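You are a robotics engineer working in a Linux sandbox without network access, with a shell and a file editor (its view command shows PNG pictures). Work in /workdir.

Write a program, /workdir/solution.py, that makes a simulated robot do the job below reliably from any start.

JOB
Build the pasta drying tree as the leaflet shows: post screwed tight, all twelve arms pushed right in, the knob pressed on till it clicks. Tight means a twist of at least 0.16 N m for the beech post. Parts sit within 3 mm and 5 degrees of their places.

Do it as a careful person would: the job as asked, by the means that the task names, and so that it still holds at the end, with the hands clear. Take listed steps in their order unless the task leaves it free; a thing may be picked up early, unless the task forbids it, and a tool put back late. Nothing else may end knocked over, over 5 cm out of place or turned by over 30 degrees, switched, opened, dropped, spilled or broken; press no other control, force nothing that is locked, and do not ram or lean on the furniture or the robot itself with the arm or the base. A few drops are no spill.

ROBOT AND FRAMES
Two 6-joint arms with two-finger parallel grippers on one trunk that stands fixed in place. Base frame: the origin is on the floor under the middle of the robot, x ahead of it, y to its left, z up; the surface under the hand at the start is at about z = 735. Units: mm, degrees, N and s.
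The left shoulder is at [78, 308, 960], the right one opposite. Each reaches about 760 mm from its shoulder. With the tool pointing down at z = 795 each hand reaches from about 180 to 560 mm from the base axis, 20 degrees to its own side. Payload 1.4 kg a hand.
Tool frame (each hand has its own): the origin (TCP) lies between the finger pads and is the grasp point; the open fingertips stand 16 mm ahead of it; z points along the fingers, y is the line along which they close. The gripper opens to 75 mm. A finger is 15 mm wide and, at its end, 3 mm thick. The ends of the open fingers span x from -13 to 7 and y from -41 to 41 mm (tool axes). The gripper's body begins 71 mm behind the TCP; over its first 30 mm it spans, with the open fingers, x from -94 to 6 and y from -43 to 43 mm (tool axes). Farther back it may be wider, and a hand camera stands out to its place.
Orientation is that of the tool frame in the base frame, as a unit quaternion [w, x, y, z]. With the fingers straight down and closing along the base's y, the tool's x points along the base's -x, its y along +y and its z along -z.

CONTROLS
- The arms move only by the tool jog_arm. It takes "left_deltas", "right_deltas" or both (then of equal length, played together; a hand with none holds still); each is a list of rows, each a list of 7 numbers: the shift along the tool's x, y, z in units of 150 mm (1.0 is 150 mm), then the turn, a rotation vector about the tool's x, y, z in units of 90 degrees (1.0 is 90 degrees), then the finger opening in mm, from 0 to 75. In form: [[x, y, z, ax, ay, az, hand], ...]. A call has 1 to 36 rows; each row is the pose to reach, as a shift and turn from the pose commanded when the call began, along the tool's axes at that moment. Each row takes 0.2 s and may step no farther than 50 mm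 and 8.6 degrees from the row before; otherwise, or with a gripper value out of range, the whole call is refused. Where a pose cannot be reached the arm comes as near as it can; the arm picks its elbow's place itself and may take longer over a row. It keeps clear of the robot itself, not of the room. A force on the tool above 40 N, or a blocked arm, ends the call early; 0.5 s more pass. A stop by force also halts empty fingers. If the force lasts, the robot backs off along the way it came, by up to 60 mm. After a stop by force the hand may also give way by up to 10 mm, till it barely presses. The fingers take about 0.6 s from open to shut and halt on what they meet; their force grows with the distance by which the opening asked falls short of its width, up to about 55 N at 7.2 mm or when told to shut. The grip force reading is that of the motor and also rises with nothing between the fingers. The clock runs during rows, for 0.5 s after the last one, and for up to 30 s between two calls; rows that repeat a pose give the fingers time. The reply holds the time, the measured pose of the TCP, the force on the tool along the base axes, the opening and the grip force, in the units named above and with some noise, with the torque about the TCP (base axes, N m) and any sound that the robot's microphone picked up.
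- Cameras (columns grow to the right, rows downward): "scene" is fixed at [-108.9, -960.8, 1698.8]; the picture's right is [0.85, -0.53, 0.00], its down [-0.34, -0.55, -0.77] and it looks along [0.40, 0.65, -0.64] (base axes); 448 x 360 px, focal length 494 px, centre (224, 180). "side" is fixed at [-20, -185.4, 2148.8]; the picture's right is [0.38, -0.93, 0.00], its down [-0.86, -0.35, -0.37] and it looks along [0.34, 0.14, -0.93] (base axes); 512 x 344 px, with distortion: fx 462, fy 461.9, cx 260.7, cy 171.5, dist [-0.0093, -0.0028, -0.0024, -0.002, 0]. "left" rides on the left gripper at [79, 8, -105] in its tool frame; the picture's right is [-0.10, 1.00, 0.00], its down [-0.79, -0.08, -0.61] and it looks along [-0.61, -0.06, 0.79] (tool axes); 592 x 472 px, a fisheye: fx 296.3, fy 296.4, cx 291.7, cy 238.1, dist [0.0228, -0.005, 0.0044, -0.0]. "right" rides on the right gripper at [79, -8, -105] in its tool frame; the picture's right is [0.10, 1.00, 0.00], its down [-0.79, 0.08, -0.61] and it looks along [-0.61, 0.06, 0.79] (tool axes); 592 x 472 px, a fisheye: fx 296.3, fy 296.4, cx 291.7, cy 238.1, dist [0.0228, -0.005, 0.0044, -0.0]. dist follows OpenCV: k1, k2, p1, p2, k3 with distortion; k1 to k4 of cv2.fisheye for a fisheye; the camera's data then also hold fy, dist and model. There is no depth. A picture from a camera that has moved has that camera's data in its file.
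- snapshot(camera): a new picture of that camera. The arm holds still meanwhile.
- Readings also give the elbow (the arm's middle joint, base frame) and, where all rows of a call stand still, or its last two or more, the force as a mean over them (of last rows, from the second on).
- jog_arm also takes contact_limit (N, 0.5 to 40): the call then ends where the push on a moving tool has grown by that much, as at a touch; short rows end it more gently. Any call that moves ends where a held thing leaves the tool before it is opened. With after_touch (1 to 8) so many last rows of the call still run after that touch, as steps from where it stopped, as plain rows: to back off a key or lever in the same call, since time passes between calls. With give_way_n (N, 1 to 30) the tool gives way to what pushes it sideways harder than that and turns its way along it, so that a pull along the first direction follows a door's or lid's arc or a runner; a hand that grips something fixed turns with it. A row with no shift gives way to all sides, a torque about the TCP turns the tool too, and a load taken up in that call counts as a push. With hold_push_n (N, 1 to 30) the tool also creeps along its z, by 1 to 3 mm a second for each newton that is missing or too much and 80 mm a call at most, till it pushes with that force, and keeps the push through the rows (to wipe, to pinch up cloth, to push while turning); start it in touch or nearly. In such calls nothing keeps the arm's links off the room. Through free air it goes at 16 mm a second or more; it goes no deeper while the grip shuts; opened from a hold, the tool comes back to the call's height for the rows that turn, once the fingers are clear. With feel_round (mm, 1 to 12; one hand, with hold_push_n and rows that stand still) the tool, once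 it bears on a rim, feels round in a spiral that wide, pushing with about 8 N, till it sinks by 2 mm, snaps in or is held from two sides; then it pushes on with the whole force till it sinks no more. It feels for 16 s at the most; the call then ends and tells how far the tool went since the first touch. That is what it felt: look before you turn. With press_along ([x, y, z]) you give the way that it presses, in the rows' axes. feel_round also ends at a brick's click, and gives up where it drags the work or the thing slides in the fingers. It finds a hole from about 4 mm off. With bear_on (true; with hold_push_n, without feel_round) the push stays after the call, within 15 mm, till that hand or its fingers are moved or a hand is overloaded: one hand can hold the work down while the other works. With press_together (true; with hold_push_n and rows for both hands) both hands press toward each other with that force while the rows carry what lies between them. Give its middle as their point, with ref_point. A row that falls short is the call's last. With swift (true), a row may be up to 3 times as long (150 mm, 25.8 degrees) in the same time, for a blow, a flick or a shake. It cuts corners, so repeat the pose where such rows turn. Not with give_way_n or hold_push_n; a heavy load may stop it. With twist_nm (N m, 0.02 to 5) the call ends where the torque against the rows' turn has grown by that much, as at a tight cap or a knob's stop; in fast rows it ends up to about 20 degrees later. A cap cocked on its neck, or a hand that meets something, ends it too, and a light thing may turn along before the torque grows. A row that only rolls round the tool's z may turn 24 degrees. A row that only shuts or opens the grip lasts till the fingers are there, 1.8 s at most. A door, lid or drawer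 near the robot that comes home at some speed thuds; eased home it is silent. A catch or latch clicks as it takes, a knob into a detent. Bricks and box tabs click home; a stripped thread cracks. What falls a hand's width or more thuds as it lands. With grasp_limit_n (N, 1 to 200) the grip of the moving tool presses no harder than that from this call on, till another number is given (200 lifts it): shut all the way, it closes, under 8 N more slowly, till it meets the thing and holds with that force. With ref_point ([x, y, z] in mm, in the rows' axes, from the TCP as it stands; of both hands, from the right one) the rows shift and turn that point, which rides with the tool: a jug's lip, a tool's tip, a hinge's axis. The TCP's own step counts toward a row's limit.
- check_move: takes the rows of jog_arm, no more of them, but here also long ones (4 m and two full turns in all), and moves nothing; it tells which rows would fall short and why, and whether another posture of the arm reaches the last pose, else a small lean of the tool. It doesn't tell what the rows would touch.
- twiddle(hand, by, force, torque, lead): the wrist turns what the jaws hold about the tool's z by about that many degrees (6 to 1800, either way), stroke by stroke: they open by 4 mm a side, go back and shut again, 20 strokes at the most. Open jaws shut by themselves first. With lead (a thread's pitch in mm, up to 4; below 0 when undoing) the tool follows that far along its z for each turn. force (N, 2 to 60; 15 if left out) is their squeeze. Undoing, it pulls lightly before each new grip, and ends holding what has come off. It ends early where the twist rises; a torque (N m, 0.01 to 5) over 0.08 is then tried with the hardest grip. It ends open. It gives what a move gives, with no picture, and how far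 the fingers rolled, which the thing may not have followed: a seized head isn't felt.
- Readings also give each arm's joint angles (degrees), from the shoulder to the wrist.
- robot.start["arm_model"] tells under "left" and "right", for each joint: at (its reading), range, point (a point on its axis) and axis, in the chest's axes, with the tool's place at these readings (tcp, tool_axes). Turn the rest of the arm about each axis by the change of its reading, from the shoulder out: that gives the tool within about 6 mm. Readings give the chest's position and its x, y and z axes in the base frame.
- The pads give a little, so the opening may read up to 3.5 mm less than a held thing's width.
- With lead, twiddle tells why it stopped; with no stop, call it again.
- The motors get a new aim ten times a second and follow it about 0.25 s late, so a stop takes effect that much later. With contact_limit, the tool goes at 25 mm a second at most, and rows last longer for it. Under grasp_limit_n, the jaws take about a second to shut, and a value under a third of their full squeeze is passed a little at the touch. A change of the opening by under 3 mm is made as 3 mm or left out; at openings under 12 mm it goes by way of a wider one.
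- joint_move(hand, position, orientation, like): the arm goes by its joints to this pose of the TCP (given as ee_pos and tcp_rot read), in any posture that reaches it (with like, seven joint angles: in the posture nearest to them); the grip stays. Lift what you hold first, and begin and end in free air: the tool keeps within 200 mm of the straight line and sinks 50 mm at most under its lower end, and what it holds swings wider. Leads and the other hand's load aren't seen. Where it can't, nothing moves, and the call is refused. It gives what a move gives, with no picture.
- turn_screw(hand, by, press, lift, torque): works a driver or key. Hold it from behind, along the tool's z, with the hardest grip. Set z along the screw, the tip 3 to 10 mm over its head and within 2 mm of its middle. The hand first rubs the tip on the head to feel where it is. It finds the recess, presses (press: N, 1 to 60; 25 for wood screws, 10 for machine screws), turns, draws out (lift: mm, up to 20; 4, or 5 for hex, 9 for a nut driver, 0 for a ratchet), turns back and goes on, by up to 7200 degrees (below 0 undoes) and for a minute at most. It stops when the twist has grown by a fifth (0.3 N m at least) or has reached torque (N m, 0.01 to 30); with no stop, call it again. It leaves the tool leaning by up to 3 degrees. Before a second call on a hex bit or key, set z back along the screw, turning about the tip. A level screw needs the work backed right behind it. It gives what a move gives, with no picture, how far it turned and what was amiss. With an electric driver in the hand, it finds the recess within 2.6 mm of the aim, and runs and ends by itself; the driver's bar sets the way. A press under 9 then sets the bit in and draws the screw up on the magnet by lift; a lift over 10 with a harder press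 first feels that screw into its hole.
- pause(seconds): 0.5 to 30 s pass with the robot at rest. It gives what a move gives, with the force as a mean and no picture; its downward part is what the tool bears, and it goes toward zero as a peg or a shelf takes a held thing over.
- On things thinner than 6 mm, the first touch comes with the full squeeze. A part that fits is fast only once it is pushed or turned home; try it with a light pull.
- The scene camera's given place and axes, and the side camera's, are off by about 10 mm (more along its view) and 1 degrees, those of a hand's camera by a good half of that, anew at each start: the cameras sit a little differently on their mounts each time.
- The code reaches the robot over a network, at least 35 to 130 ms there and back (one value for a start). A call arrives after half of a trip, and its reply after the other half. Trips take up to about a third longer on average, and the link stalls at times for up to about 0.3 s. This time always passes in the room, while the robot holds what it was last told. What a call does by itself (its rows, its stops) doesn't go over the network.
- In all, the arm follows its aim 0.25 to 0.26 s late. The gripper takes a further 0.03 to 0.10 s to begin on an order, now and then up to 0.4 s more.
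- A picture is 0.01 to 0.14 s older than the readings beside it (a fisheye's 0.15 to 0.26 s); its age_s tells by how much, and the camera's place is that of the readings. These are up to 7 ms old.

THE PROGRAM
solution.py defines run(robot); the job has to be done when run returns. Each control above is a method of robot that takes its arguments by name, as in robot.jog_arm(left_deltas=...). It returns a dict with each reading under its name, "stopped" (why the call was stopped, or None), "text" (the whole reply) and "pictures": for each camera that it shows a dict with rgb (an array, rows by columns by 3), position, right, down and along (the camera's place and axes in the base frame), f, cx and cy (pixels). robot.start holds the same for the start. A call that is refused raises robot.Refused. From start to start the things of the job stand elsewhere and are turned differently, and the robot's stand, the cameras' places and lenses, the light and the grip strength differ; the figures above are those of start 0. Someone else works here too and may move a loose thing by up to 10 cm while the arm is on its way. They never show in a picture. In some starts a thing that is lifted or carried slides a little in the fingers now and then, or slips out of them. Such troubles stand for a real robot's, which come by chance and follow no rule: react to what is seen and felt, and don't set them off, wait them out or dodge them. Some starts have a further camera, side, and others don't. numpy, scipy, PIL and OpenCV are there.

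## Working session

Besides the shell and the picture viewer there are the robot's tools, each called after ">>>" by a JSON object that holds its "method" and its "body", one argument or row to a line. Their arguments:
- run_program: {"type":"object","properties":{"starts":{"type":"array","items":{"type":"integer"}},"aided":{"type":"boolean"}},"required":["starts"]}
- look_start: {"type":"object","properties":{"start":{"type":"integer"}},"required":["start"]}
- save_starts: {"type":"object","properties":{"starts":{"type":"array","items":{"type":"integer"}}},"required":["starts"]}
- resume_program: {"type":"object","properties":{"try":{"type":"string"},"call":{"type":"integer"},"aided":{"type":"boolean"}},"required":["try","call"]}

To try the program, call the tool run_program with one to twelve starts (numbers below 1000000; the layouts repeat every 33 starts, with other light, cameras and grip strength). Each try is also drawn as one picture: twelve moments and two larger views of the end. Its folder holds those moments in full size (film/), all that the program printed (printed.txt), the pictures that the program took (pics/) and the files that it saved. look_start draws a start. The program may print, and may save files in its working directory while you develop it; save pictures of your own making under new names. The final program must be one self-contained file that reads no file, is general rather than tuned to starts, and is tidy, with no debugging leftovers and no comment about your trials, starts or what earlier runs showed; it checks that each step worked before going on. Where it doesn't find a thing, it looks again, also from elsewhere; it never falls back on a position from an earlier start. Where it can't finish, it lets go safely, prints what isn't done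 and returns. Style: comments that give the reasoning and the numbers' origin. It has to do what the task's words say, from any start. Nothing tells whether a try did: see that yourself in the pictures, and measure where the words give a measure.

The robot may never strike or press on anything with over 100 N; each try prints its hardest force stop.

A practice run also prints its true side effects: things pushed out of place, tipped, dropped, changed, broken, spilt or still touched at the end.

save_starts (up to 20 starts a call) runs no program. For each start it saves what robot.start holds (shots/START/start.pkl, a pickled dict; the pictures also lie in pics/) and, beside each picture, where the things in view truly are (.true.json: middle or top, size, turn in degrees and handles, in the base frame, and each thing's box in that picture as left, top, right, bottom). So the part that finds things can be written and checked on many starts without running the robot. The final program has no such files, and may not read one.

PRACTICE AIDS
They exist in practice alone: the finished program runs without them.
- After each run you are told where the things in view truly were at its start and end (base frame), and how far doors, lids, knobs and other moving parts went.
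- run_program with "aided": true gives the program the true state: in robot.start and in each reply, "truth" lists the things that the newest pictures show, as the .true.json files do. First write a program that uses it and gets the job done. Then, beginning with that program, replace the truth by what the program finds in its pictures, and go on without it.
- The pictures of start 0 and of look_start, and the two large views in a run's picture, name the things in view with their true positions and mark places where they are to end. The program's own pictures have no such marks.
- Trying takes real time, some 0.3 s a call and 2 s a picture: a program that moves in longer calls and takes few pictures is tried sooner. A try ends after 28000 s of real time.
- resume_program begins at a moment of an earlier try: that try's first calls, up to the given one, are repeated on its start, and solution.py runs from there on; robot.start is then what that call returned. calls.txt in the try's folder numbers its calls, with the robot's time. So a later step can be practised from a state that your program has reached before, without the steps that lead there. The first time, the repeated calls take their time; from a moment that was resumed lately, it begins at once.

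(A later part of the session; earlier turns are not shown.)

```bash
cd /workdir && cat src/p5_post.py
```

```text
# ---------------------------------------------------------------- the job

FOOT_DRAG = 8.0                                 # N that slide the foot over the table
STROKE_LEAN = 19.0                              # with more, the gripper's body would touch the post
STROKE_GRASP = rod_grasps([0], [85], [STROKE_LEAN])[0]      # low, so that a stroke cannot tip the foot
CLUTCH = 30.0                                   # N of grip: turns the foot along, slips before it strips
THREAD_TURN = 1080.0                            # the thread is three turns long
FACING = 15.0                                   # a level is fitted with its holes so far left of the y axis
# Near the outer end and inside the rack's rail; the second depth takes a dowel off the bare table.
DOWEL_GRASPS = rod_grasps([0], (104, 95), (33, 27), (4, 12), [180])
ROLL = 7.0
END_FOR_END = frame(spin(0, 180), DOWEL_L * Z)
ATTEMPTS = 14


class Job(Handler):

    def __init__(self, robot):
        super().__init__(robot)
        self.racks = {arm: self.add("rack", RACK, RACK_RAILS) for arm in self.arms}
        self.foot = self.add("foot", FOOT, STUD, width=2 * STUD_R)
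        self.post = self.add("post", POST, width=2 * POST_R, weight=0.26)
        self.knob = self.add("knob", KNOB, width=2 * BALL_R)
        self.foot.fast = True
        self.tree = None                        # foot and post once they are joined, and all that is added
        self.dowels = []                        # the arms that are not yet part of the tree
        self.spot = None                        # where the tree is built
        self.screwed, self.tight, self.level, self.capped = 0.0, False, 0, False

    def retire(self, *things):
        for thing in things:
            self.things.remove(thing)

    # ---- finding

    def review(self, views, *things):
        """Fits things to pictures taken before; for each, how well it fits the best of them."""
        best = np.zeros(len(things))
        for view in views:
            self.drift(view.arm, view.q)
            best = np.maximum(best, [self.see(view, thing, doubt=False) or 0 for thing in things])
        return best

    def adopt(self, thing, guesses, views, spread):
        """Takes the likeliest of the guessed poses and fits it."""
        thing.pose = None
        if guesses:
            self.put(thing, max(guesses, key=lambda pose: sum(v.likeness(thing, pose) for v in views)), spread)
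            if self.review(views, thing) > 0.7:
                return True
        thing.pose = None
        return False

    def find_racks(self, views):
        """A rack's six dowels make a known pattern, which calibrates the arm above it."""
        for arm, rack in self.racks.items():
            own = [view for view in views if view.arm is arm]
            pose, best = guess_rack(own, arm.side)
            if pose is None:
                raise Mishap(f"the {arm.name} rack was not found")
            self.put(rack, pose, flat(4, 2))
            self.drift(arm, best.q)
            self.tie(rack, best)
            self.review(sorted(own, key=lambda view: norm(view.q - best.q)), rack)
        if self.review(views, *self.racks.values()).min() < 0.65:
            raise Mishap("the racks were not found")
        for rack in self.racks.values():
            for _, a, b, _ in rack.solids_at(rack.pose):
                self.dowels.append(self.add("dowel", DOWEL, width=2 * DOWEL_R))
                self.put(self.dowels[-1], along(b - a, a, -Z), flat(1, 0.3))
                self.loosen(self.dowels[-1], [0, 0, 5, 0, 0, 0], self.dowels[-1].pose[:3, :3])
            rack.solids = []

    def find_foot(self, views):
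        return self.adopt(self.foot, guess_foot(views), views, flat(8, 0.1))

    def find_post(self, views):
        post = self.post
        post.solids, post.holes = POST[:1], []
        found = self.adopt(post, guess_post(views, self.solids([post], frames=True)), views, [6, 6, 5, 2, 2, 2])
        post.solids, post.holes = list(POST), list(HOLES)
        if not found:
            return False
        pose, score = turned_to_holes(views, post.pose, HOLES, may_flip=post.pose[2, 2] < 0.5)
        self.put(post, pose, [3, 3, 3, 1, 1, 1])
        self.loosen(post, [0, 0, 2, 0, 0, 3], pose[:3, :3])
        return score > 0.8 and self.review(views, post) > 0.7

    def find_knob(self, views):
        return self.adopt(self.knob, guess_knob(views), views, [4, 4, 1, 3, 3, 10])

    def find_tree(self, views):
        turns = np.arange(0, 180, 6) if self.level else [0]
        guesses = [shifted(foot, FOOT_H * Z) @ frame(spin(2, turn)) for foot in guess_foot(views) for turn in turns]
        return self.adopt(self.tree, guesses, views, flat(8, 4)) and (self.level or not self.tight or self.find_holes(views))

    def find_holes(self, views):
        tree = self.tree
        pose, score = turned_to_holes(views, tree.pose, HOLES, may_flip=False)
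        dbg("hole slide", pose[2, 3] - tree.pose[2, 3])  #D
        tree.pose, tree.holes = frame(pose[:3, :3], place(tree.pose)), list(HOLES)
        self.loosen(tree, [0, 0, 0, 0, 0, 4])
        return score > 0.25 and self.review(views, tree) > 0.5

    def map_table(self, views):
        """Where low things lie that are not tracked, or the table ends, and where the leaflet is."""
        bare = np.max([from_above([view], TABLE)["table"] for view in views], 0) > 0.6
        bare |= covered(self.solids(frames=True), 7)
        other = cv2.morphologyEx(np.uint8(~bare), cv2.MORPH_OPEN, np.ones((3, 3))) > 0
        self.clutter = distance_to(other)
        # The leaflet leans away, so from here it covers the plane from its lower edge backwards.
        white = (from_above(views, TABLE)["marble"] > 0.5) & other & (GRID[..., 0] > 520)
        self.leaflet = distance_to(cv2.morphologyEx(np.uint8(white), cv2.MORPH_OPEN, np.ones((7, 7))) > 0)

    def survey(self):
        """Looks over the whole table, and searches anew for whatever is not where it was."""
        views = []
        for q in SURVEY:
            self.travel({arm: q + self.variety * self.random.uniform(-1, 1, 6) * [1, 0.5, 0.5, 0, 1, 3]
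                         for arm in self.arms}, 75)
            for arm in self.arms:
                views.append(self.picture(arm))
                if not self.held(arm):
                    self.see_fingers(views[-1])
        if any(rack.solids for rack in self.racks.values()):
            self.find_racks(views)
        known = self.scene()
        for thing in known:
            self.loosen(thing, 3 * thing.freedom)
        for thing, fit in zip(known, self.review(views, *known)):
            if fit < 0.65:
                thing.pose = None
        finders = [(self.tree, self.find_tree), (self.foot, self.find_foot), (self.post, self.find_post),
                   (self.knob, self.find_knob)]
        for thing, find in finders:
            if thing in self.things and thing.pose is None and not find(views):
                thing.pose = None
                raise Mishap(f"the {thing.name} was not found")
        for dowel in self.dowels:
            if dowel.pose is None:
                dowel.fast = False
                if not self.adopt(dowel, guess_dowel(views, self.solids()), views, [4, 4, 4, 3, 3, 3]):
                    break
        self.map_table(views)
        if self.tree is None:
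            self.spot = self.work_spot([self.knob, self.post])

    # ---- making room

    def work_spot(self, without):
        """Where both arms reach well, clear of the racks, with a free way for the foot to get there."""
        x, y = combinations(np.arange(330, 470, 10), np.arange(-130, 140, 10))
        spots, now = np.c_[x, y, 0 * x + TABLE], place(self.foot.pose)
        free = self.free_table([self.foot] + without) - FOOT_R
        way = free[cell_of(now + np.linspace(0, 1, 15)[:, None, None] * (spots - now))]
        wanted = np.minimum(12, free[cell_of(now)] + np.linspace(0, 30, 15))[:, None]
        dowels = [s for dowel in self.dowels if dowel.pose is not None for s in dowel.solids_at(dowel.pose)]
        apart = np.min([to_segment(spots, s.a, s.b) for s in dowels], 0)
        cost = (20 * np.maximum(0, wanted - way).max(0) + np.maximum(0, 220 - apart)
                + (x - 390) ** 2 / 100 + y ** 2 / 400 + 0.05 * norm(spots - now))
        dbg("spot", spots[cost.argmin()], cost.min(), apart[cost.argmin()], way[:, cost.argmin()].min())  #D
        return spots[cost.argmin()]

    def park_knob(self):
        """Stands the knob up where the tree's arms will not overhang it.

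        A lying knob is taken aslant one way and set down aslant the other way. Where its
        surroundings forbid that, it is first laid down in the open.
        """
        knob = self.knob
        foot = place((self.tree or self.foot).pose)
        for _ in range(4):
            x, y = combinations(np.arange(240, 540, 20), np.arange(-540, 550, 20))
            spots = np.vstack([np.c_[x, y, 0 * x + TABLE], np.r_[place(knob.pose)[:2], TABLE]])
            short = np.maximum.reduce([260 - norm(spots - self.spot), 130 - to_segment(spots, foot, self.spot),
                                       75 - self.free_table([knob])[cell_of(spots)], 0 * spots[:, 0]])
            stands = knob.pose[2, 2] > 0.9
            if stands and short[-1] < short.min() + 25:
                return
            cost = short + norm(spots - place(knob.pose)) / 25
            good = [i for i in np.argsort(cost) if short[i] < short.min() + 15]
            turn, i = combinations(np.arange(0, 360, 30), good[:120:4])
            plan = self.plan(knob, knob_grasps(AROUND, (0, 15, 30) if stands else (-52, -47, -42, 42, 47, 52)),
                             frame(spin(2, turn), spots[i]), cost[i])
            if plan:
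                self.move(knob, *plan)
            else:
                pitches = np.outer([1, -1], [60, 75, 90, 105, 120, 135]).ravel()
                self.lay_down(knob, knob_grasps(np.arange(0, 360, 7.5), pitches, 8), knob_grasps([0], [52]), self.arms)
        raise Mishap("the knob would not stand")

    def stud_grasp(self, arm, to):
        """The best grasp of the stud by the fingertips for dragging the foot to a place, and its ease."""
        turn, pitch, roll = combinations(np.arange(-90, 91, 15), (0, 15, 30, 40, 48), (0, -45, 45, -90, 90))
        grasps = backed(frame(pointing(turn, pitch, roll), (FOOT_H + 9) * Z), 10)
        score = np.min([self.ease(arm, frame(p=at) @ grasps, [self.foot], 30, (0, HOVER))
                        for at in np.linspace(place(self.foot.pose), to, 4)], 0) - pitch / 8 - abs(roll) / 20
        return inv(frame(self.foot.pose[:3, :3])) @ grasps[score.argmax()], score.max()

    def slide_foot(self, arm, to):
        foot = self.foot
        if norm(to - place(foot.pose)) < 20:
            return
        grasp, score = self.stud_grasp(arm, to)
        if score == -np.inf:
            raise Mishap("the foot is out of reach")
        self.take({arm: (foot, grasp)})
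        path = self.line(arm, shifted(arm.tool(), (to - place(foot.world())) * [1, 1, 0]))
        drag = FOOT_DRAG * unit((to - place(foot.world())) * [1, 1, 0])
        rows = self.rows(arm, np.vstack([path[0], pushing(arm, path, drag), path[-1]]), 15)
        self.play({arm: rows + rows[-1:]})
        self.let_go(arm, flat(6, 0.1), frame(p=np.r_[place(arm.tool() @ inv(grasp))[:2], TABLE]))
        self.withdraw(arm)
        self.check(arm, foot, "got away")
        if norm(to - place(foot.pose)) > 30:
            raise Mishap("the foot did not slide to its place")

    # ---- setting one thing on another

    def centre_over(self, arm, base, height):
        """Holds a thing 5 mm over a point on the base's axis, and returns the tool's pose for touching it.

        One view tells depth poorly, so the other hand looks from two sides.
        """
        thing, = self.held(arm)
        helper = self.other(arm)
        self.loosen(thing, [1, 0.5, 1, 0.5, 1, 0.5], arm.tool()[:3, :3])
        view = self.picture(arm)
        self.see_held(view)
        self.see(view, base)
        unlike = [(azimuth(arm.tool()[:3, 2]), 15)]
        for turn in range(6):
            if turn < 2:
                self.travel({helper: self.viewpoint(helper, carry(base.pose, (height + 15) * Z), 110, unlike)}, 75)
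                unlike.append((azimuth(helper.tool()[:3, 2]), 80))
            fits = [fit or 0 for fit in self.look(helper, base, thing)[1]]
            if fits[0] < 0.5:
                raise Mishap(f"the {base.name} is not where it was")
            if fits[1] < 0.5:
                self.loosen(thing, [3, 0.5, 3, 0.5, 3, 0.5], arm.tool()[:3, :3])
            now = thing.world()
            goal = along(Z, carry(base.pose, (height + (5 if turn else 12)) * Z), now[:3, 0])
            off = gap(now, goal)
            dbg(thing.name, "off", off)  #D
            if turn > 1 and fits[1] >= 0.5 and norm(off[:2]) < 1.5 and norm(off[3:]) < 1.5:
                return shifted(goal, -5 * Z) @ inv(thing.pose)
            self.glide({arm: goal @ inv(thing.pose)}, GENTLE, relative=True)
        raise Mishap(f"the {thing.name} could not be centred")

    def feel(self, seats, force, wide):
        """Rows that take tools to poses and circle there with a light push; seats: {arm: (pose, way)}.

        Friction holds a tip still, so the circles are wider than the offset that they find.
        """
        moves = {}
        for arm, (seat, way) in seats.items():
            count = np.arange(20)
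            radii = wide * np.minimum(np.minimum(count / 9, 1), (19 - count) / 3)
            circles = (radii[:, None] * heading(55 * count)) @ along(way)[:3, :3].T
            path = np.vstack([paced(self.line(arm, seat, arm.q), 3),
                              pushing(arm, np.array([arm.reading_for(shifted(seat, by)) for by in circles]), force * way)])
            moves[arm] = [(q + arm.told - arm.q, 0) for q in path]
        return moves

    # ---- the post

    def stroke_range(self, arm, grasp, at):
        """The widest clockwise run (120 at most) in which a hand can hold the upright post: span, start."""
        turns = np.arange(270, -271, -10)
        tools = frame(spin(2, turns), at) @ grasp
        q = arm.rough_reading_for(tools)
        good = (leeway(q) > 8) & (self.ease(arm, tools, [self.post, self.foot, self.tree], 75) > 25)
        (span, start), begin = (0, 0), 0
        for i in range(1, len(turns)):
            if not (good[i] and good[i - 1] and abs(q[i] - q[i - 1]).max() < 25):
                begin = i
            span, start = max((span, start), (turns[begin] - turns[i], turns[begin]))
        return min(span, 120), start - max(0, span - 120) / 2

    def plan_post(self):
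        """The arm and the grasp that can both pick the post up and start it on its thread, or None."""
        best = (40, None)
        for arm in self.arms:
            for height, lean in zip(*combinations(np.arange(65, 190, 15), (STROKE_LEAN, 5))):
                span = self.stroke_range(arm, rod_grasps([0], [height], [lean])[0], self.spot + FOOT_H * Z)[0]
                grasps = rod_grasps(np.arange(0, 360, 10), [height], [lean])
                tools = self.post.pose @ grasps
                score = (self.ease(arm, tools, [self.post], 2 * POST_R + SPARE, (0, HOVER)) - 12 * tools[:, 2, 2]
                         + span / 6 + lean / 4 - abs(height - 90) / 10)
                if span >= 50 and score.max() > best[0]:
                    best = score.max(), (arm, grasps[score.argmax()])
                    note = height, lean, span  #D
        dbg("post plan", best[0], best[1] and (best[1][0].name, note))  #D
        return best[1]

    def holding_upright(self, arm, at, part):
        """Joint readings that hold the post upright at a place, so far through a stroke; and its span."""
        grasp = inv(self.post.pose)
        grasp = frame(spin(2, -azimuth(grasp[:3, 2]))) @ grasp
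        span, start = self.stroke_range(arm, grasp, at)
        if span == 0:
            raise Mishap("the post cannot be held upright")
        return arm.reading_for(frame(spin(2, start - part * span), at) @ grasp), span

    def fetch_post(self):
        foot, post = self.foot, self.post
        reach = {arm: self.stud_grasp(arm, place(foot.pose))[1] for arm in self.arms}
        if min(reach.values()) < 25:
            # Only one hand gets at the foot, and that one may be needed for the post.
            self.slide_foot(max(reach, key=reach.get), self.work_spot([]))
            self.spot = self.work_spot([post])
        plan = self.plan_post()
        if plan is None:
            self.lay_down(post, rod_grasps(AROUND, np.arange(50, 200, 15), (-15, 0, 15), flips=(0, 180)),
                          rod_grasps([0], [95], [STROKE_LEAN]), self.arms)
            plan = self.plan_post()
        if plan is None:
            raise Mishap("the post is out of reach")
        self.take({plan[0]: (post, plan[1])})
        self.lift([plan[0]], 50)

    def mount_post(self):
        """Brings the foot to the work spot and starts the post on its thread."""
        foot, post = self.foot, self.post
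        arm, helper = post.holder, self.other(post.holder)
        if norm(self.spot - place(foot.pose)) > 20:
            self.travel({arm: self.holding_upright(arm, np.array([400, 400 * arm.side, TABLE + 70]), 0.5)[0]})
            self.slide_foot(helper, self.spot)
        for _ in range(3):
            self.rest(helper)
            q, span = self.holding_upright(arm, carry(foot.pose, (FOOT_H + STUD_H + 22) * Z), 0)
            self.travel({arm: q})
            seat = shifted(self.centre_over(arm, foot, FOOT_H + STUD_H), -2 * Z)
            self.rest(helper)
            lag, centre = arm.told - arm.q, place(seat @ post.pose)
            turning = pushing(arm, paced(self.arc(arm, seat, centre, -span, -Z), BRISK), -5 * Z)
            self.play({arm: self.feel({arm: (seat, -Z)}, 5, 3.5)[arm] + [(q + lag, 0) for q in turning]})
            # A light pull: on its thread the post stays down, for the foot weighs 9 N.
            low = arm.tool()
            self.play({arm: [(pushing(arm, arm.q, pull * Z), 0) for pull in (0, 4, 8, 8, 8)]})
            dbg("rise", (arm.tool() - low)[2, 3])  #D
            if (arm.tool() - low)[2, 3] < 7:
                self.play({arm: [(arm.reading_for(low), 0)] * 2})
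                self.tree, self.screwed, arm.load = self.add("tree", TREE), span, 0.0
                self.put(self.tree, frame(p=np.r_[place(post.world())[:2], TABLE + FOOT_H]), flat(3, 0.1))
                self.retire(foot, post)
                return
            self.glide({arm: shifted(arm.tool(), 15 * Z)}, relative=True)
        raise Mishap("the post does not take the thread")

    def swing_back(self, arm, start):
        """Opens the fingers round the post and takes them to where a stroke starts."""
        centre = place(self.tree.pose)
        back = wrap(start - azimuth(arm.tool()[:3, 2]) - 60) + 60
        ending = frame(spin(2, start - back), centre) @ STROKE_GRASP
        path = np.vstack([self.line(arm, ending, arm.read), self.arc(arm, ending, centre, back)])
        self.play({arm: [(arm.read, 72)] * 2 + self.rows(arm, path, TRAVEL, 72)})

    def stroke(self, arm, start, angle, shift):
        """Grips the post and turns it clockwise."""
        centre = place(self.tree.pose)
        path = self.arc(arm, frame(spin(2, start), centre) @ STROKE_GRASP, centre, -angle, shift)
        self.play({arm: [(path[0], grip) for grip in (72, 52, 0, 0)] + self.rows(arm, path, 60, 0)},
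                  grasp_limit_n=CLUTCH)
        dbg("twist", arm.torque)  #D
        if abs(arm.width + 1 - 2 * POST_R) > 4:
            raise Mishap(f"the {arm.name} hand missed the post")
        now = np.r_[place(arm.tool() @ inv(STROKE_GRASP))[:2], centre[2]]
        self.put(self.tree, frame(spin(2, -angle) @ self.tree.pose[:3, :3], now), flat(3, 8))

    def facing(self):
        """By how much the holes of the level in hand are turned left from the y axis."""
        return azimuth(self.tree.pose[:3, 0]) + HOLE_TURN * self.level - 90

    def screw_post(self):
        """Turns the post till the foot turns along, and on till the lowest holes face the hands.

        The foot's friction on the table, some 0.4 N m (12 N at about 50 mm, friction 0.7), is
        then the twist on the thread: well over the 0.16 N m asked. The other hand watches.
        """
        tree = self.tree
        ranges = {arm: self.stroke_range(arm, STROKE_GRASP, place(tree.pose)) for arm in self.arms}
        arm = max(self.arms, key=lambda arm: ranges[arm][0] + 25 * (arm.grip == 0))
        helper, (span, start) = self.other(arm), ranges[arm]
        if span < 40:
            raise Mishap("the post is out of reach")
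        if helper.grip == 0:
            self.withdraw(helper)
        begin = frame(spin(2, start), place(tree.pose)) @ STROKE_GRASP
        if arm.grip:
            self.rest(helper)
            self.travel({arm: arm.reading_for(backed(begin, HOVER))}, 72)
            self.glide({arm: begin})
        else:
            self.swing_back(arm, start)
        sweep = self.arc(arm, begin, place(tree.pose), -span)[::6]
        self.travel({helper: self.viewpoint(helper, carry(tree.pose, 40 * Z), 140, partner=sweep)}, 75)
        before = None
        for _ in range(24):
            tree.holes = []
            view, (fit,) = self.look(helper, tree)
            if (fit or 0) < 0.5:
                raise Mishap("the tree is not where it was")
            pattern = veins(view, place(tree.pose))
            if before is not None and turn_between(before, pattern) < -20 and self.screwed > THREAD_TURN - 150:
                self.tight = True
            before, angle, shift = pattern, span, -THREAD_PITCH * span / 360 * Z
            if self.tight:
                if not self.find_holes([view]):
                    raise Mishap("the post's holes were not found")
                angle = min(span, (self.facing() - FACING + 12) % 180 - 12)
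                dbg("facing", wrap(self.facing(), 180), angle)  #D
                if angle < 10:
                    self.withdraw(arm)
                    self.rest(*self.arms)
                    return
                shift = self.homeward(angle / 3)
            self.stroke(arm, start, angle, shift)
            self.screwed += angle
            self.swing_back(arm, start)
        raise Mishap("the post does not get tight")

    def homeward(self, most):
        """A shift of the tree towards the work spot; while it turns it slides easily."""
        way = (self.spot - place(self.tree.pose)) * [1, 1, 0]
        return unit(way) * min(norm(way), most)
```

```bash
cd /workdir && sed -n 1,400p src/p2_vision.py
```

```text
# ---------------------------------------------------------------- shapes

Solid = namedtuple("Solid", "colour a b r")     # a cylinder from a to b, or a ball where a == b


def upright(colour, low, high, r):
    return Solid(colour, low * Z, high * Z, r)


def hole_frame(level, half):
    """In the post's frame: origin on the post's axis, z out of the hole, x down the post."""
    return along(heading(HOLE_TURN * level + 180 * half), HOLE_Z[level] * Z, -Z)


FOOT = [upright("marble", 0, FOOT_RIM, FOOT_R)]
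POST = [upright("wood", 0, POST_H, POST_R), upright("wood", POST_H, POST_H + SPIGOT_H, SPIGOT_R)]
DOWEL = [upright("wood", 0, DOWEL_L, DOWEL_R)]
KNOB = [upright("red", 0, COLLAR_H, COLLAR_R), upright("red", BALL_Z, BALL_Z, BALL_R)]
RACK = [Solid("wood", np.array([-DOWEL_L / 2, y, 0]), np.array([DOWEL_L / 2, y, 0]), DOWEL_R)
        for y in RACK_PITCH * (np.arange(6) - 2.5)]
RACK_RAILS = [Solid(None, np.array([x, -112, -7]), np.array([x, 112, -7]), 7) for x in (-50, 50)]
STUD = [upright(None, FOOT_H, FOOT_H + STUD_H, STUD_R)]
TREE = POST + [upright("marble", -FOOT_H, FOOT_RIM - FOOT_H, FOOT_R)]   # in the post's frame
HOLES = [(level, half) for level in range(6) for half in (0, 1)]

# Outline of the open +y finger in the tool frame, as the hand camera sees it: inner edge, outer edge.
FINGER_EDGES = (
    np.array([[4.0, 37.4, 16.2], [-5.3, 37.5, 16.4], [-10.6, 37.6, 10.8], [-18.5, 37.6, 1.7],
              [-36.5, 38.8, -18.6], [-55.3, 40.1, -39.4]]),
    np.array([[6.0, 40.6, 13.7], [6.0, 41.8, 6.6], [6.0, 43.2, -1.6], [6.3, 44.8, -11.1],
              [6.5, 47.2, -17.6], [6.8, 52.9, -32.0], [7.0, 58.0, -44.9]]))
FINGER_TIP = np.array([6.1, 38.8, 15.9])

# Points of an outline: where they are, the way the outline runs, the way off the thing, its colour.
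Outline = namedtuple("Outline", "points tangents normals colours")
COLOURS = ("wood", "marble", "red", "dark")


def stretch(colour, points, tangents, normals, keep=slice(None)):
    full = [np.broadcast_to(v, points.shape)[keep] for v in (points, tangents, normals)]
    return Outline(*full, np.full(len(full[0]), COLOURS.index(colour)))


def solid_outline(solid, eye):
    """The outline of a solid seen from eye, with a point about every 4 pixels."""
    colour, a, b, r = solid
    step = to_segment(eye, a, b) / 75
    turn = np.linspace(0, 360, int(np.clip(2 * np.pi * r / step, 14, 90)), endpoint=False)
    length, sight = norm(b - a), eye - a
    if length == 0:
        ring = heading(turn) @ along(sight)[:3, :3].T
        k = r / norm(sight)
        normals = k * unit(sight) + np.sqrt(1 - k * k) * ring
        return [stretch(colour, a + r * normals, np.cross(ring, sight), normals)]
    axis, found = (b - a) / length, []
    ring = heading(turn) @ along(axis)[:3, :3].T
    for end, outward in ((a, -axis), (b, axis)):
        sight = unit(eye - end - r * ring)
        face, side = sight @ outward, dot(sight, ring)
        on_outline = (face * side < 0) & (abs(side) > 0.25 * np.sqrt(1 - face ** 2))
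        rim = end + r * ring - BEVEL * np.where((abs(side) > abs(face))[:, None], ring, outward)
        found.append(stretch(colour, rim, np.cross(axis, ring), ring + outward, on_outline))
    across = eye - a - axis * dot(eye - a, axis)
    k = r / norm(across)
    if k < 0.9:
        run = np.linspace(3, length - 3, int(np.clip(length / step, 2, 30)))[:, None] * axis
        for side in (1, -1):
            normal = k * unit(across) + side * np.sqrt(1 - k * k) * np.cross(axis, unit(across))
            found.append(stretch(colour, a + run + r * normal, axis, normal))
    return found


def hole_outline(hole, eye):
    """The mouth of a hole in the post's round side, where it faces the eye."""
    down, side, out = hole_frame(*hole)[:3, :3].T
    c, s = heading(np.arange(0, 360, 22.5))[:, :2].T[..., None]
    facing = DOWEL_R * s * side + np.sqrt(POST_R ** 2 - (DOWEL_R * s) ** 2) * out
    points = HOLE_Z[hole[0]] * Z + DOWEL_R * c * down + facing
    return stretch("wood", points, c * side - s * down, -c * down - s * side,
                   dot(unit(facing), unit(eye - points)) > 0.4)


def finger_outline():
    found = []
    for mirror in ([1, 1, 1], [1, -1, 1]):
        for edge, way in zip(FINGER_EDGES, (-Y, Y)):
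            run = np.diff(edge * mirror, axis=0)
            found += [stretch("dark", edge[:-1] * mirror + t * run, run, way * mirror)
                      for t in (0.17, 0.5, 0.83)]
        found.append(stretch("dark", np.tile(FINGER_TIP * mirror, (3, 1)), Y, X + Z))
    return found


def hidden(eye, points, solids, grow):
    """Which points lie behind or inside one of the solids, grown by so many mm."""
    if not solids:
        return np.zeros(len(points), bool)
    a, b, r = (np.array([s[i] for s in solids]) for i in (1, 2, 3))
    axis, length, start, ray = unit(b - a), norm(b - a), eye - a, points - eye
    start_along, ray_along = dot(start, axis), ray @ axis.T + 1e-9
    A = dot(ray, ray)[:, None] - ray_along ** 2 + 1e-9
    B = ray @ start.T - ray_along * start_along
    root = B * B - A * (dot(start, start) - start_along ** 2 - (r + grow) ** 2)
    half = np.sqrt(np.maximum(root, 0))
    ends = np.where(length > 0, grow, 1.0)
    t0, t1 = (-ends - start_along) / ray_along, (length + ends - start_along) / ray_along
    enter = np.maximum(np.maximum((-B - half) / A, np.minimum(t0, t1)), 0)
    leave = np.minimum(np.minimum((-B + half) / A, np.maximum(t0, t1)), 1)
    return (leave > enter).any(1)


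class Thing:
    """A rigid part. Its pose is in the base frame, or in the tool frame of the arm that holds it."""

    def __init__(self, name, solids, slot=None, frame_=(), width=0.0, weight=0.0):
        self.name, self.solids, self.slot = name, list(solids), slot
        self.width, self.weight = width, weight     # mm where it is gripped, and kg
        self.frame = list(frame_)               # solids to keep clear of, which pictures are not fitted to
        self.pose, self.holder, self.holes = None, None, []
        self.fast = False                       # whether it stays where it is when it is let go
        self.freedom = np.ones(6)               # how it moves when it is disturbed

    def world(self):
        return self.holder.tool() @ self.pose if self.holder else self.pose

    def solids_at(self, pose, frames=False):
        return [Solid(s.colour, carry(pose, s.a), carry(pose, s.b), s.r)
                for s in self.solids + self.frame * frames]

    def outline(self, pose, eye, others=()):
        """The visible outline in the base frame; without solids the thing is the open fingers."""
        local = carry(inv(pose), eye)
        found = [part for s in self.solids for part in solid_outline(s, local)]
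        found += [hole_outline(hole, local) for hole in self.holes]
        points, tangents, normals, colours = map(np.concatenate, zip(*(found or finger_outline())))
        keep = ~hidden(local, points, self.solids, -BEVEL)
        points = carry(pose, points)
        keep &= ~hidden(eye, points, others, 0.5)
        R = pose[:3, :3].T
        return Outline(points[keep], unit(tangents[keep]) @ R, unit(normals[keep]) @ R, colours[keep])


# ---------------------------------------------------------------- pictures

def sample(image, uv):
    uv = np.asarray(uv, np.float32)
    if uv.size == 0:
        return np.zeros(uv.shape[:-1] + image.shape[2:], np.float32)
    values = cv2.remap(image, uv.reshape(len(uv), -1, 2), None, cv2.INTER_LINEAR)
    return values.reshape(uv.shape[:-1] + image.shape[2:])


class View:
    """One picture of a hand camera, with maps of how much each pixel looks like each material."""

    def __init__(self, arm, picture):
        self.arm, self.rgb = arm, np.asarray(picture["rgb"], np.float32)
        self.focal = np.array([picture["f"], picture["fy"]])
        self.centre, self.dist = np.array([picture["cx"], picture["cy"]]), picture["dist"]
        axes = np.column_stack([picture[k] for k in ("right", "down", "along")])
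        self.q = arm.heed(frame(axes, picture["position"]) @ inv(arm.mount))
        self.classify()

    def classify(self):
        """Colours are taken relative to the table's green, which cancels cast and exposure."""
        r, g, b = cv2.split(np.log(cv2.GaussianBlur(self.rgb, (0, 0), 0.6) + 4))
        red, blue = r - g, b - g
        if self.arm.green is None:
            table = ((red + blue < -0.28) & (red < -0.04) & (blue < 0)) & (g > 3.5)
            self.arm.green = np.median([red[table], blue[table], g[table]], axis=1)
        red, blue = red - self.arm.green[0], blue - self.arm.green[1]
        self.table = (ramp(abs(red + 0.02), 0.15, 0.11) * ramp(abs(blue), 0.13, 0.09)).astype(np.float32)
        sure = (abs(red) < 0.05) & (abs(blue) < 0.04)
        light = g - (np.median(g[sure]) if sure.mean() > 0.03 else self.arm.green[2])
        # Against the green, (red, blue) is (0.23, 0.13) for anything grey, (0.45, -0.15) for beech,
        # beyond (0.55, -0.2) and darker for the racks, and (1.3, 0) for the knob.
        grey = ramp(red - blue, 0.36, 0.26) * ramp(red + blue, 0.14, 0.24)
        wood = (ramp(red - blue, 0.3, 0.42) * ramp(red, 0.16, 0.26) * ramp(red, 0.85, 0.72)
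                * ramp(light - 2.5 * (red - 0.5), -0.35, -0.1))
        self.maps = np.dstack([wood, grey * ramp(light, -0.7, -0.4), ramp(red + 0.5 * blue, 0.62, 0.8),
                               ramp(light, -0.1, -0.5)]).astype(np.float32)
        self.soft = cv2.GaussianBlur(self.maps, (0, 0), 2)
        self.light = light.astype(np.float32)
        # Left out: the black grippers, and the picture's border and dark corners.
        rows, columns = np.indices(g.shape)
        blind = (grey > 0.3) & (light < -0.3) | (light < -1.6)
        blind = cv2.morphologyEx(blind.astype(np.uint8), cv2.MORPH_OPEN, np.ones((5, 5)))
        blind |= np.hypot(columns - self.centre[0], rows - self.centre[1]) > 1.08 * self.focal[0]
        self.clear = 1 - cv2.dilate(blind, np.ones((5, 5)), borderValue=1).astype(np.float32)

    def camera(self):
        return self.arm.camera(self.q)

    def project(self, camera, points):
        """Pixels of points in the base frame, by OpenCV's fisheye model."""
        local = (points - place(camera)) @ camera[:3, :3]
        off = norm(local[..., :2]) + 1e-9
        t = np.minimum(np.arctan2(off, local[..., 2]), 1.5)
        bent = t * np.polyval(list(self.dist[::-1]) + [1], t * t)
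        return self.centre + self.focal * local[..., :2] * (bent / off)[..., None]

    def trace(self, camera, outline):
        """An outline's pixels, and its normals in the picture."""
        uv = self.project(camera, outline.points)
        run = unit(self.project(camera, outline.points + 0.1 * outline.tangents) - uv)
        normals = run[:, ::-1] * [1, -1]
        off = self.project(camera, outline.points + 0.1 * outline.normals) - uv
        return uv, normals * np.sign(dot(off, normals))[:, None]

    def share(self, maps, uv, colours):
        """How much each pixel is of its point's colour; uv has one row for each point."""
        return sample(maps, uv)[np.arange(len(uv)), ..., colours]

    def edges(self, uv, normals, colours, reach):
        """How far along each normal the colour ends, to a fraction of a pixel, and whether it does."""
        steps = np.arange(-reach - 3, reach + 3.1, 0.5)
        line = uv[:, None] + steps[:, None] * normals[:, None]
        profile = cv2.GaussianBlur(sample(self.rgb, line), (7, 1), 1.2)
        slope = norm(profile[:, 2:] - profile[:, :-2])
        inside, light = self.share(self.maps, line, colours), sample(self.light, line)
        before, peak, after = slope[:, 3:-5], slope[:, 4:-4], slope[:, 5:-3]
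        # Beech also ends at a step to something darker, the fingers at one to something lighter.
        drop = (light[:, :-10] - light[:, 10:]) * np.array([1, 0, 0, -1])[colours][:, None]
        ends = (inside[:, :-10] > 0.4) & ((inside[:, 10:] < 0.4) | (drop > 0.35))
        score = peak * (ends & (peak >= before) & (peak >= after) & (peak > 5))
        best = (score * np.exp(-0.5 * (steps[5:-5] / reach) ** 2)).argmax(1)
        a, b, c, found = (v[np.arange(len(uv)), best] for v in (before, peak, after, score))
        return steps[5:-5][best] + 0.25 * (a - c) / np.minimum(a - 2 * b + c, -1e-6), found > 0

    def likeness(self, thing, pose):
        """Summed over the outline: the thing's colour just inside, less that just outside."""
        camera = self.camera()
        outline = thing.outline(pose, place(camera))
        uv, normals = self.trace(camera, outline)
        inner, outer = (self.share(self.soft, uv + k * normals, outline.colours) for k in (-2.5, 2.5))
        return (sample(self.clear, uv) * (inner - outer - 0.2)).sum()


# ---------------------------------------------------------------- estimation

# An arm's errors. Means and spreads are those found by fitting this model to pictures of the racks.
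OFFSET, WANDER, SAG, BASE, MOUNT, BIAS = (slice(a, b) for a, b in
                                          ((0, 6), (6, 12), (12, 17), (17, 23), (23, 29), (29, 30)))
ERRORS = 30
WANDER_SPREAD = np.array([0.1, 0.08, 0.1, 0.15, 0.2, 0.2])
WANDER_RANGE = 40.0                             # joint travel over which the wander is forgotten
ERROR_MEAN = np.r_[0, 0.3, 0.1, np.zeros(9), 0.03, 0.03, 0.5, 0.9, -0.6, 0, 0, 0, 0, -1, np.zeros(8)]
ERROR_SPREAD = np.r_[0.7, 0.7, 0.6, 2.6, 1.8, 3.0,          # joint offsets
                     WANDER_SPREAD,                         # what changes from posture to posture
                     0.03, 0.04, 0.2, 0.3, 0.5,             # sag of joints 2 to 6 per N m
                     20, 20, 20, 0.15, 0.3, 0.1,            # the shoulder's shift and tilt
                     3.5, 3.5, 7.0, 0.35, 0.35, 0.35,       # the camera's on its mount
                     0.3]                                   # pixels by which blur moves an edge
TRUE_AT = np.array([430.0, 300, 820])           # pointing down here, a hand's place reads true to 1 mm
GEAR_PLAY = np.array([0.09, 0.02, 0.0, 0.01, 0.03, 0.04])
PICTURE_SPREAD = np.array([0.15, 0.15, 0.15, 0.05, 0.05, 0.05, 0.12])   # anew with each picture
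SURPRISE = 30.0                                 # squared deviations beyond which a fit is doubted
EDGE_SPREAD, EDGE_COUNT = 0.35, 40              # pixels; neighbours err alike, so few count in full


def lever(axes, points, centre):
    """Twists at centre (one a column) for a degree about each axis through its point."""
    return np.vstack([np.cross(axes, centre - points).T * RAD, axes.T])


def mover(pose, centre):
    """Twists at centre for shifts along, and turns about, the axes of a pose."""
    axes = pose[:3, :3]
    return np.hstack([np.vstack([axes, np.zeros((3, 3))]), lever(axes.T, place(pose), centre)])


class Arm:
    """One arm: what it reads, what it was told, and where it truly is."""

    def __init__(self, name, slot):
        self.name, self.slot, self.side = name, slot, 1 if name == "left" else -1
        # The camera's nominal place on the tool, from the task text.
        mirror = np.array([1, self.side, 1])
        self.mount = along([-0.609, -0.0596, 0.791] * mirror, [79.1, 7.8, -104.5] * mirror,
                           [-0.0973, 0.9953, 0] * mirror * self.side)
        self.error, self.green, self.seen_at = ERROR_MEAN.copy(), None, np.zeros(6)
        self.read = self.q = self.told = self.force = self.torque = None
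        self.width = self.grip = 75.0
        self.load = 0.0

    def heed(self, pose):
        """Takes a reading of the tool's pose. The links trail the motors by the gears' play."""
        self.read = joints_for(self.side, pose)
        self.q = np.clip(self.read if self.q is None else self.q, self.read - GEAR_PLAY, self.read + GEAR_PLAY)
        return self.q

    def memory(self, q):
        return np.exp(-norm(q - self.seen_at) / WANDER_RANGE)

    def bend(self, q):
        """True joint angles less the read ones."""
        sag = np.r_[0, self.error[SAG]] * weight_torques(*chain(self.side, q), self.load)
        return self.error[OFFSET] + self.memory(q) * self.error[WANDER] + sag

    def base(self):
        shift, tilt = self.error[BASE].reshape(2, 3)
        return shifted(swung(frame(), SHOULDER * [1, self.side, 1], tilt), shift)

    def tool(self, q=None):
        q = self.q if q is None else q
        return self.base() @ chain(self.side, q + self.bend(q))[0]

    def camera(self, q=None):
        return self.tool(q) @ self.mount @ nudged(frame(), self.error[MOUNT])

    def reading_for(self, T):
        """The joint readings at which the tool truly is at T."""
        q = joints_for(self.side, inv(self.base()) @ T)
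        return q - self.bend(q - self.bend(q))

    def rough_reading_for(self, T):
        """The same for many poses at once, without the sag."""
        return joints_for(self.side, inv(self.base()) @ T) - self.error[OFFSET]

    def influence(self, q, centre):
        """The tool's twist at centre for a unit of each error."""
        tool, points, axes = chain(self.side, q + self.bend(q))
        joints = lever(axes @ self.base()[:3, :3].T, carry(self.base(), points), centre)
        S = np.zeros((6, ERRORS))
        S[:, OFFSET] = S[:, WANDER] = joints
        S[:, SAG] = (joints * weight_torques(tool, points, axes, self.load))[:, 1:]
        S[:, BASE] = mover(frame(p=SHOULDER * [1, self.side, 1]), centre)
        return S


class Tracker:
    """The Kalman filter over the arms' errors and the things' poses."""

    def __init__(self):
        self.arms = [Arm("left", 0), Arm("right", ERRORS)]
        self.things = []
        self.P = np.diag(np.tile(ERROR_SPREAD, 2) ** 2)
        self.random = np.random.default_rng(0)
        for arm in self.arms:
            at = TRUE_AT * [1, arm.side, 1]
            q, S = joints_for(arm.side, frame(TOOL_DOWN, at)), np.zeros((3, 2 * ERRORS))
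            S[:, arm.slot:arm.slot + ERRORS] = arm.influence(q, at)[:3]
            S[:, arm.slot:arm.slot + ERRORS][:, WANDER] = 0
            gain = self.P @ S.T @ np.linalg.inv(S @ self.P @ S.T + np.eye(3))
            self.P -= gain @ S @ self.P
            self.correct(gain @ (at - place(arm.tool(q))))

    def add(self, name, solids, frame_=(), **sizes):
        thing = Thing(name, solids, len(self.P), frame_, **sizes)
        self.things.append(thing)
        self.P = np.pad(self.P, (0, 6))
        return thing

    def put(self, thing, pose, spread, holder=None):
        """Gives a thing a new pose; spread is that of its shifts and turns in the base frame."""
        rows = slice(thing.slot, thing.slot + 6)
        self.P[rows] = self.P[:, rows] = 0
        thing.pose, thing.holder = (inv(holder.tool()) @ pose if holder else pose), holder
        thing.freedom = np.asarray(spread) / max(spread)
        self.loosen(thing, spread)

    def loosen(self, thing, spread, axes=np.eye(3)):
        """Allows for the thing having moved by about so much, along and about these axes."""
        if thing.holder:
            axes = thing.holder.tool()[:3, :3].T @ axes
        M = np.kron(np.eye(2), axes) * spread
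        self.P[thing.slot:thing.slot + 6, thing.slot:thing.slot + 6] += M @ M.T

    def tie(self, thing, view):
        """A thing found in one picture shares that picture's errors in place and azimuth."""
        rows = slice(thing.slot, thing.slot + 6)
        S = self.influence(view, thing, place(thing.pose))[:6] * np.array([[1, 1, 0, 0, 0, 1]]).T
        S[:, rows] = 0
        F = np.eye(len(self.P))
        F[rows] -= S
        self.P = F @ self.P @ F.T

    def solids(self, without=(), frames=False):
        return [s for t in self.things if t.pose is not None and t not in without
                for s in t.solids_at(t.world(), frames)]

    def drift(self, arm, q):
        """What a picture told about the wander fades as the joints move on."""
        kept = 0.97 * arm.memory(q)
        rows = arm.slot + np.arange(ERRORS)[WANDER]
        arm.error[WANDER] *= kept
        self.P[rows] *= kept
        self.P[:, rows] *= kept
        self.P[rows, rows] += (1 - kept ** 2) * WANDER_SPREAD ** 2
        arm.seen_at = q

    def influence(self, view, thing, centre):
        """How the states move a thing against the camera (six rows) and its edges (the seventh)."""
        arm, S = view.arm, np.zeros((7, len(self.P)))
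        own = S[:, arm.slot:arm.slot + ERRORS]
        own[:6] -= arm.influence(view.q, centre)
        own[:6, MOUNT] -= mover(view.camera(), centre)
        own[6, BIAS] = thing.slot is not None
```

```bash
cd /workdir && sed -n 400,662p src/p2_vision.py
```

```text
        own[6, BIAS] = thing.slot is not None
        axes = np.eye(3)
        if thing.holder:
            q = view.q if thing.holder is arm else thing.holder.q
            S[:6, thing.holder.slot:thing.holder.slot + ERRORS] += thing.holder.influence(q, centre)
            axes = thing.holder.tool(q)[:3, :3]
        if thing.slot is not None:
            S[:6, thing.slot:thing.slot + 6] = np.kron(np.eye(2), axes)
        return S

    @staticmethod
    def pixel_moves(view, camera, points, centre):
        """How each point's pixel moves with a twist at centre: points x 2 x 6."""
        uv = view.project(camera, points)
        by_shift = np.stack([view.project(camera, points + 0.1 * e) - uv for e in (X, Y, Z)], -1) / 0.1
        return np.concatenate([by_shift, np.cross((points - centre)[:, None], by_shift) * RAD], -1)

    def search(self, view, camera, outline, centre, C):
        """Among twists drawn from the covariance C, the one that lays the outline best on its colour."""
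        uv, normals = view.trace(camera, outline)
        J = self.pixel_moves(view, camera, outline.points, centre)
        root, best = np.linalg.cholesky(C), np.zeros(6)
        pixels = np.sqrt(np.median(((J @ root) ** 2).sum((1, 2))))
        scale = 1.4
        while scale * pixels > 1.5:
            draws = best + scale * self.random.normal(size=(500, 6)) * (np.arange(500) > 0)[:, None]
            moved = uv[:, None] + np.swapaxes(J @ root @ draws.T, 1, 2)
            inner, outer = (view.share(view.soft, moved + k * normals[:, None], outline.colours)
                            for k in (-3, 3))
            best = draws[((inner - outer).mean(0) - 0.004 * dot(draws, draws)).argmax()]
            scale *= 0.45
        return root @ best

    def see(self, view, thing, least=0.5, doubt=True):
        """Fits a thing's outline to a picture and learns from it if at least that share fits.

        Returns the share that fits, or None where too little of the thing is in view.
        """
        arm, camera = view.arm, view.camera()
        pose = arm.tool(view.q) @ thing.pose if thing.holder is arm else thing.world()
        centre, eye = place(pose), place(camera)
        if thing.solids and max(s.r for s in thing.solids) * view.focal[0] < 3.3 * norm(centre - eye):
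            return None
        others = self.solids(without=[thing]) if thing.solids else []
        S = self.influence(view, thing, centre)
        C = S @ self.P @ S.T + np.diag(PICTURE_SPREAD ** 2 + np.r_[[norm(centre - eye) / 1000] * 3, 0, 0, 0, 0] ** 2)
        bias = arm.error[BIAS][0] if thing.solids else 0
        change = np.zeros(7)
        for reach in (None, 4, 3, 2, 2):
            outline = thing.outline(nudged(pose, change), eye, others)
            uv, normals = view.trace(camera, outline)
            shown = sample(view.clear, uv - (2 if thing.solids else -5) * normals) > 0.9
            if thing.solids:
                shown &= sample(view.clear, uv + normals) > 0.9
            if shown.sum() < 14:
                return None
            outline, uv, normals = Outline(*(v[shown] for v in outline)), uv[shown], normals[shown]
            if reach is None:
                change[:6] = self.search(view, camera, outline, centre, C[:6, :6])
                continue
            offsets, found = view.edges(uv, normals, outline.colours, reach)
            moves = self.pixel_moves(view, camera, outline.points, centre + change[:3])
            J = np.c_[np.einsum("ni,nij->nj", normals, moves), np.ones(len(uv))]
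            wanted = offsets - bias + J[:, :6] @ change[:6]
            for tolerance in (reach / 2, reach / 4, reach / 4):
                weights = found / (1 + ((wanted - J @ change) / tolerance) ** 2)
                weights *= min(1, EDGE_COUNT / (found.sum() + 1)) / EDGE_SPREAD ** 2
                H = J.T @ (J * weights[:, None])
                damp = np.linalg.inv(np.eye(7) + H @ C)
                pull = damp @ J.T @ (weights * wanted)
                change = C @ pull
        fits = found & (abs(wanted - J @ change) < 1)
        blended = (view.share(view.maps, uv + 2.5 * normals, outline.colours) > 0.4) & ~found
        blended &= view.share(view.maps, uv - 2.5 * normals, outline.colours) > 0.4
        share = fits.sum() / max(14, len(uv) - 0.7 * blended.sum())
        dbg_see(view, thing, uv, fits, share, change, pull @ change, wanted - J @ change)  #D
        if pull @ change > SURPRISE:
            # Rather than bend the arms' model to it, suppose that the thing has moved.
            if not (doubt and thing.solids and share > 0.6):
                return 0.0
            self.loosen(thing, thing.freedom * (1 + norm(change[:3]) + norm(change[3:6])))
            return self.see(view, thing, least, doubt=False)
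        if share >= least and fits.sum() >= 10:
            K = self.P @ S.T
            self.P -= K @ damp @ H @ K.T
            self.P = (self.P + self.P.T) / 2
            self.correct(K @ pull)
        return share

    def correct(self, change):
        for arm in self.arms:
            arm.error += change[arm.slot:arm.slot + ERRORS]
        for thing in self.things:
            if thing.pose is not None:
                thing.pose = nudged(thing.pose, change[thing.slot:thing.slot + 6])

    def see_fingers(self, view):
        """The open fingers show how the camera sits on its mount."""
        fingers = Thing("fingers", [])
        fingers.pose, fingers.holder = frame(), view.arm
        return self.see(view, fingers)


# ---------------------------------------------------------------- finding things

CELL = 3.0                                      # the maps from above cover what the arms can reach
GRID = np.stack(np.meshgrid(np.arange(120, 780, CELL), np.arange(-690, 690, CELL), [0.0],
                            indexing="ij"), -1)[:, :, 0]


def from_above(views, height, known=()):
    """Maps of the colours, and of bare table, on a level plane, as seen past the known solids."""
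    total, weight = 0, 1e-3
    for view in views:
        camera = view.camera()
        uv = view.project(camera, GRID + height * Z)
        slant = unit(place(camera) - GRID - height * Z)[..., 2]
        w = sample(view.clear, uv) * np.maximum(slant, 0) ** 2
        w *= ~hidden(place(camera), (GRID + height * Z).reshape(-1, 3), known, 2.5).reshape(w.shape)
        total = total + w[..., None] * np.dstack([sample(view.maps, uv), sample(view.table, uv)])
        weight = weight + w
    return dict(zip(COLOURS + ("table",), np.moveaxis(np.float32(total / weight[..., None]), -1, 0)))


def patch(radius):
    """Offsets of the cells of a square patch."""
    steps = CELL * np.arange(-round(radius / CELL), round(radius / CELL) + 1)
    return np.stack(np.meshgrid(steps, steps, [0.0], indexing="ij"), -1)[:, :, 0]


def mean_over(image, mask):
    return cv2.filter2D(np.float32(image), -1, np.float32(mask / mask.sum()),
                        borderType=cv2.BORDER_CONSTANT)


def ring(inner, outer):
    return (norm(patch(outer)) >= inner) & (norm(patch(outer)) <= outer)


def peak(score):
    at = np.unravel_index(score.argmax(), score.shape)
    return score[at], GRID[at]


def find_bars(image, length, radius, offsets=(0,)):
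    """Best match of parallel bars with nothing beside them: its score, middle and azimuth."""
    cells, best = patch(np.hypot(length / 2, max(offsets)) + 2 * radius + 8), (-1,)
    for angle in np.arange(-90, 90, 4):
        lengthwise, across, _ = np.moveaxis(cells @ spin(2, angle), -1, 0)
        off = abs(across[..., None] - np.array(offsets)).min(-1)
        bars = (abs(lengthwise) < length / 2) & (off < radius)
        beside = (abs(lengthwise) < length / 2 + 14) & (off < radius + 14) & ~bars
        kernel = np.float32(bars / bars.sum() - beside / beside.sum())
        score, at = peak(cv2.filter2D(image, -1, kernel, borderType=cv2.BORDER_CONSTANT))
        best = max(best, (score, at, angle), key=lambda found: found[0])
    return best


def covered(solids, margin):
    """The cells under these solids."""
    return np.any([np.zeros(GRID.shape[:2], bool)] + [
        to_segment(GRID, s.a * [1, 1, 0], s.b * [1, 1, 0]) < s.r + margin for s in solids], 0)


def guess_rack(views, side):
    """The rack on one side, from the single picture that shows it best; and that picture."""
    found = []
    for view in views:
        wood = from_above([view], TABLE + RACK_H)["wood"] * (side * GRID[..., 1] > -30)
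        found.append(find_bars(wood, DOWEL_L, DOWEL_R, [s.a[1] for s in RACK]) + (view,))
    score, at, angle, view = max(found, key=lambda f: f[0])
    dbg("rack", side, [round(f[0], 2) for f in found], at, angle)  #D
    return (frame(spin(2, angle), at + (TABLE + RACK_H) * Z) if score > 0.3 else None), view


def guess_foot(views):
    """A white disc with little white round it, which tells it from the leaflet and the floor."""
    maps = from_above(views, TABLE + FOOT_RIM)
    around = ring(FOOT_R + 12, FOOT_R + 30)
    score, at = peak(mean_over(maps["marble"], ring(0, FOOT_R)) - mean_over(maps["marble"], around)
                     + 0.3 * mean_over(maps["table"], around))
    dbg("foot", score, at)  #D
    return [frame(p=at + TABLE * Z)] if score > 0.55 else []


def guess_knob(views):
    """Red on bare table (the leaflet has red on white); it stands or lies any way round."""
    maps = from_above(views, TABLE + BALL_R)
    score, at = peak(mean_over(maps["red"], ring(0, BALL_R))
                     * ramp(mean_over(maps["table"], ring(28, 46)), 0.1, 0.4))
    dbg("knob", score, at)  #D
    if score < 0.3:
        return []
    cells = maps["red"] * (norm(GRID - at) < 35)
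    at = (GRID * cells[..., None]).sum((0, 1)) / cells.sum() + TABLE * Z
    sink = (BALL_R - COLLAR_R) / BALL_Z
    ways = [unit(heading(a) + sink * Z) for a in range(0, 360, 20)]
    return ([frame(p=at + step) for step in 2 * patch(3).reshape(-1, 3)]
            + [along(way, at + COLLAR_R * Z - 22 * way * [1, 1, 0]) for way in ways])


def guess_post(views, known):
    """A thick bar of beech that lies (at times propped up at one end), or stands on its holder."""
    guesses, free = [], ~covered(known, 4)
    score, at, angle = find_bars(from_above(views, TABLE + POST_R + 4)["wood"] * free, POST_H, POST_R)
    dbg("post lying", score, at, angle)  #D
    if score > 0.3:
        for rise in (0, -0.045, 0.045, -0.09, 0.09):
            way = unit(heading(angle) + rise * Z)
            guesses.append(along(way, at + (TABLE + POST_R + abs(rise) * POST_H / 2) * Z - way * POST_H / 2))
    slices = [from_above(views, TABLE + h) for h in (40, 100, 160, 220)]
    score, at = peak(np.mean([mean_over(s["wood"], ring(0, POST_R - 4)) for s in slices], 0) * free)
    dbg("post standing", score, at)  #D
    if score > 0.4:
        guesses.append(frame(p=at + (TABLE + 12) * Z))
    return guesses


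def guess_dowel(views, known):
    """A thin bar of beech that no known thing explains: on the table, on a rack, or aslant."""
    score, at, angle, height = max((find_bars(from_above(views, TABLE + h, known)["wood"], DOWEL_L, DOWEL_R) + (h,)
                                    for h in (DOWEL_R, RACK_H + 4)), key=lambda found: found[0])
    dbg("stray", score, at, angle, height)  #D
    ways = [unit(heading(angle + turn) + rise * Z) for turn in (-3, 0, 3) for rise in np.linspace(-0.24, 0.24, 9)]
    return [along(way, at + (TABLE + h) * Z - way * DOWEL_L / 2 + aside * heading(angle + 90))
            for way in ways for h in (DOWEL_R, 14, RACK_H, 32) for aside in (-3, 0, 3)
            if h - abs(way[2]) * DOWEL_L / 2 > 2 and score > 0.2]


def veins(view, centre):
    """The marble's fine pattern on rings round the post, a column for every 2 degrees; 0 where hidden."""
    points = centre + np.arange(30, 69, 2)[:, None, None] * heading(np.arange(0, 360, 2))
    uv = view.project(view.camera(), points)
    shown = cv2.erode(np.float32(sample(view.soft, uv)[..., 1] > 0.6), np.ones((3, 5)))
    light = sample(view.light, uv) * shown
    around = cv2.blur(light, (15, 5)) / (cv2.blur(shown, (15, 5)) + 1e-6)
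    return np.clip(light - around, -0.12, 0.12) * shown


def turn_between(before, after):
    """The angle by which one pattern of veins is turned against another."""
    match = np.fft.irfft((np.fft.rfft(before).conj() * np.fft.rfft(after)).sum(0))
    dbg("veins", wrap(2.0 * match.argmax()), match.max() / np.sqrt((before ** 2).sum() * (after ** 2).sum()), np.sort(match)[-12] / match.max(), match[0] / match.max())  #D
    return wrap(2.0 * match.argmax())


def turned_to_holes(views, pose, holes, may_flip):
    """The post's pose turned about its axis, or end for end, to put the holes on the dark spots."""
    flip = frame(spin(0, 180), POST_H * Z)
    poses = np.array([pose @ end @ frame(spin(2, angle), slide * Z) for end in (frame(), flip)[:1 + may_flip]
                      for slide in (0, -4, 4) for angle in range(0, 360, 4)])
    ways = np.array([hole_frame(*hole)[:3, 2] for hole in holes])
    mouths = POST_R * ways + HOLE_Z[[level for level, _ in holes]][:, None] * Z
    score = 0
    for view in views:
        camera = view.camera()
        below, middle, above = (view.project(camera, carry(poses, mouths + dz * Z)) for dz in (-11, 0, 11))
        facing = dot(ways @ np.swapaxes(poses[:, :3, :3], 1, 2), unit(place(camera) - carry(poses, mouths)))
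        darker = np.minimum(sample(view.light, below), sample(view.light, above)) - sample(view.light, middle)
        wood = np.minimum(sample(view.maps, below), sample(view.maps, above))[..., 0]
        score = score + (ramp(facing, 0.3, 0.6) * wood * (np.clip(darker, 0, 0.6) - 0.1)).sum(1)
    dbg("holes", score.max(), score.reshape(-1, 270).max(1))  #D
    return poses[score.argmax()], score.max()
```

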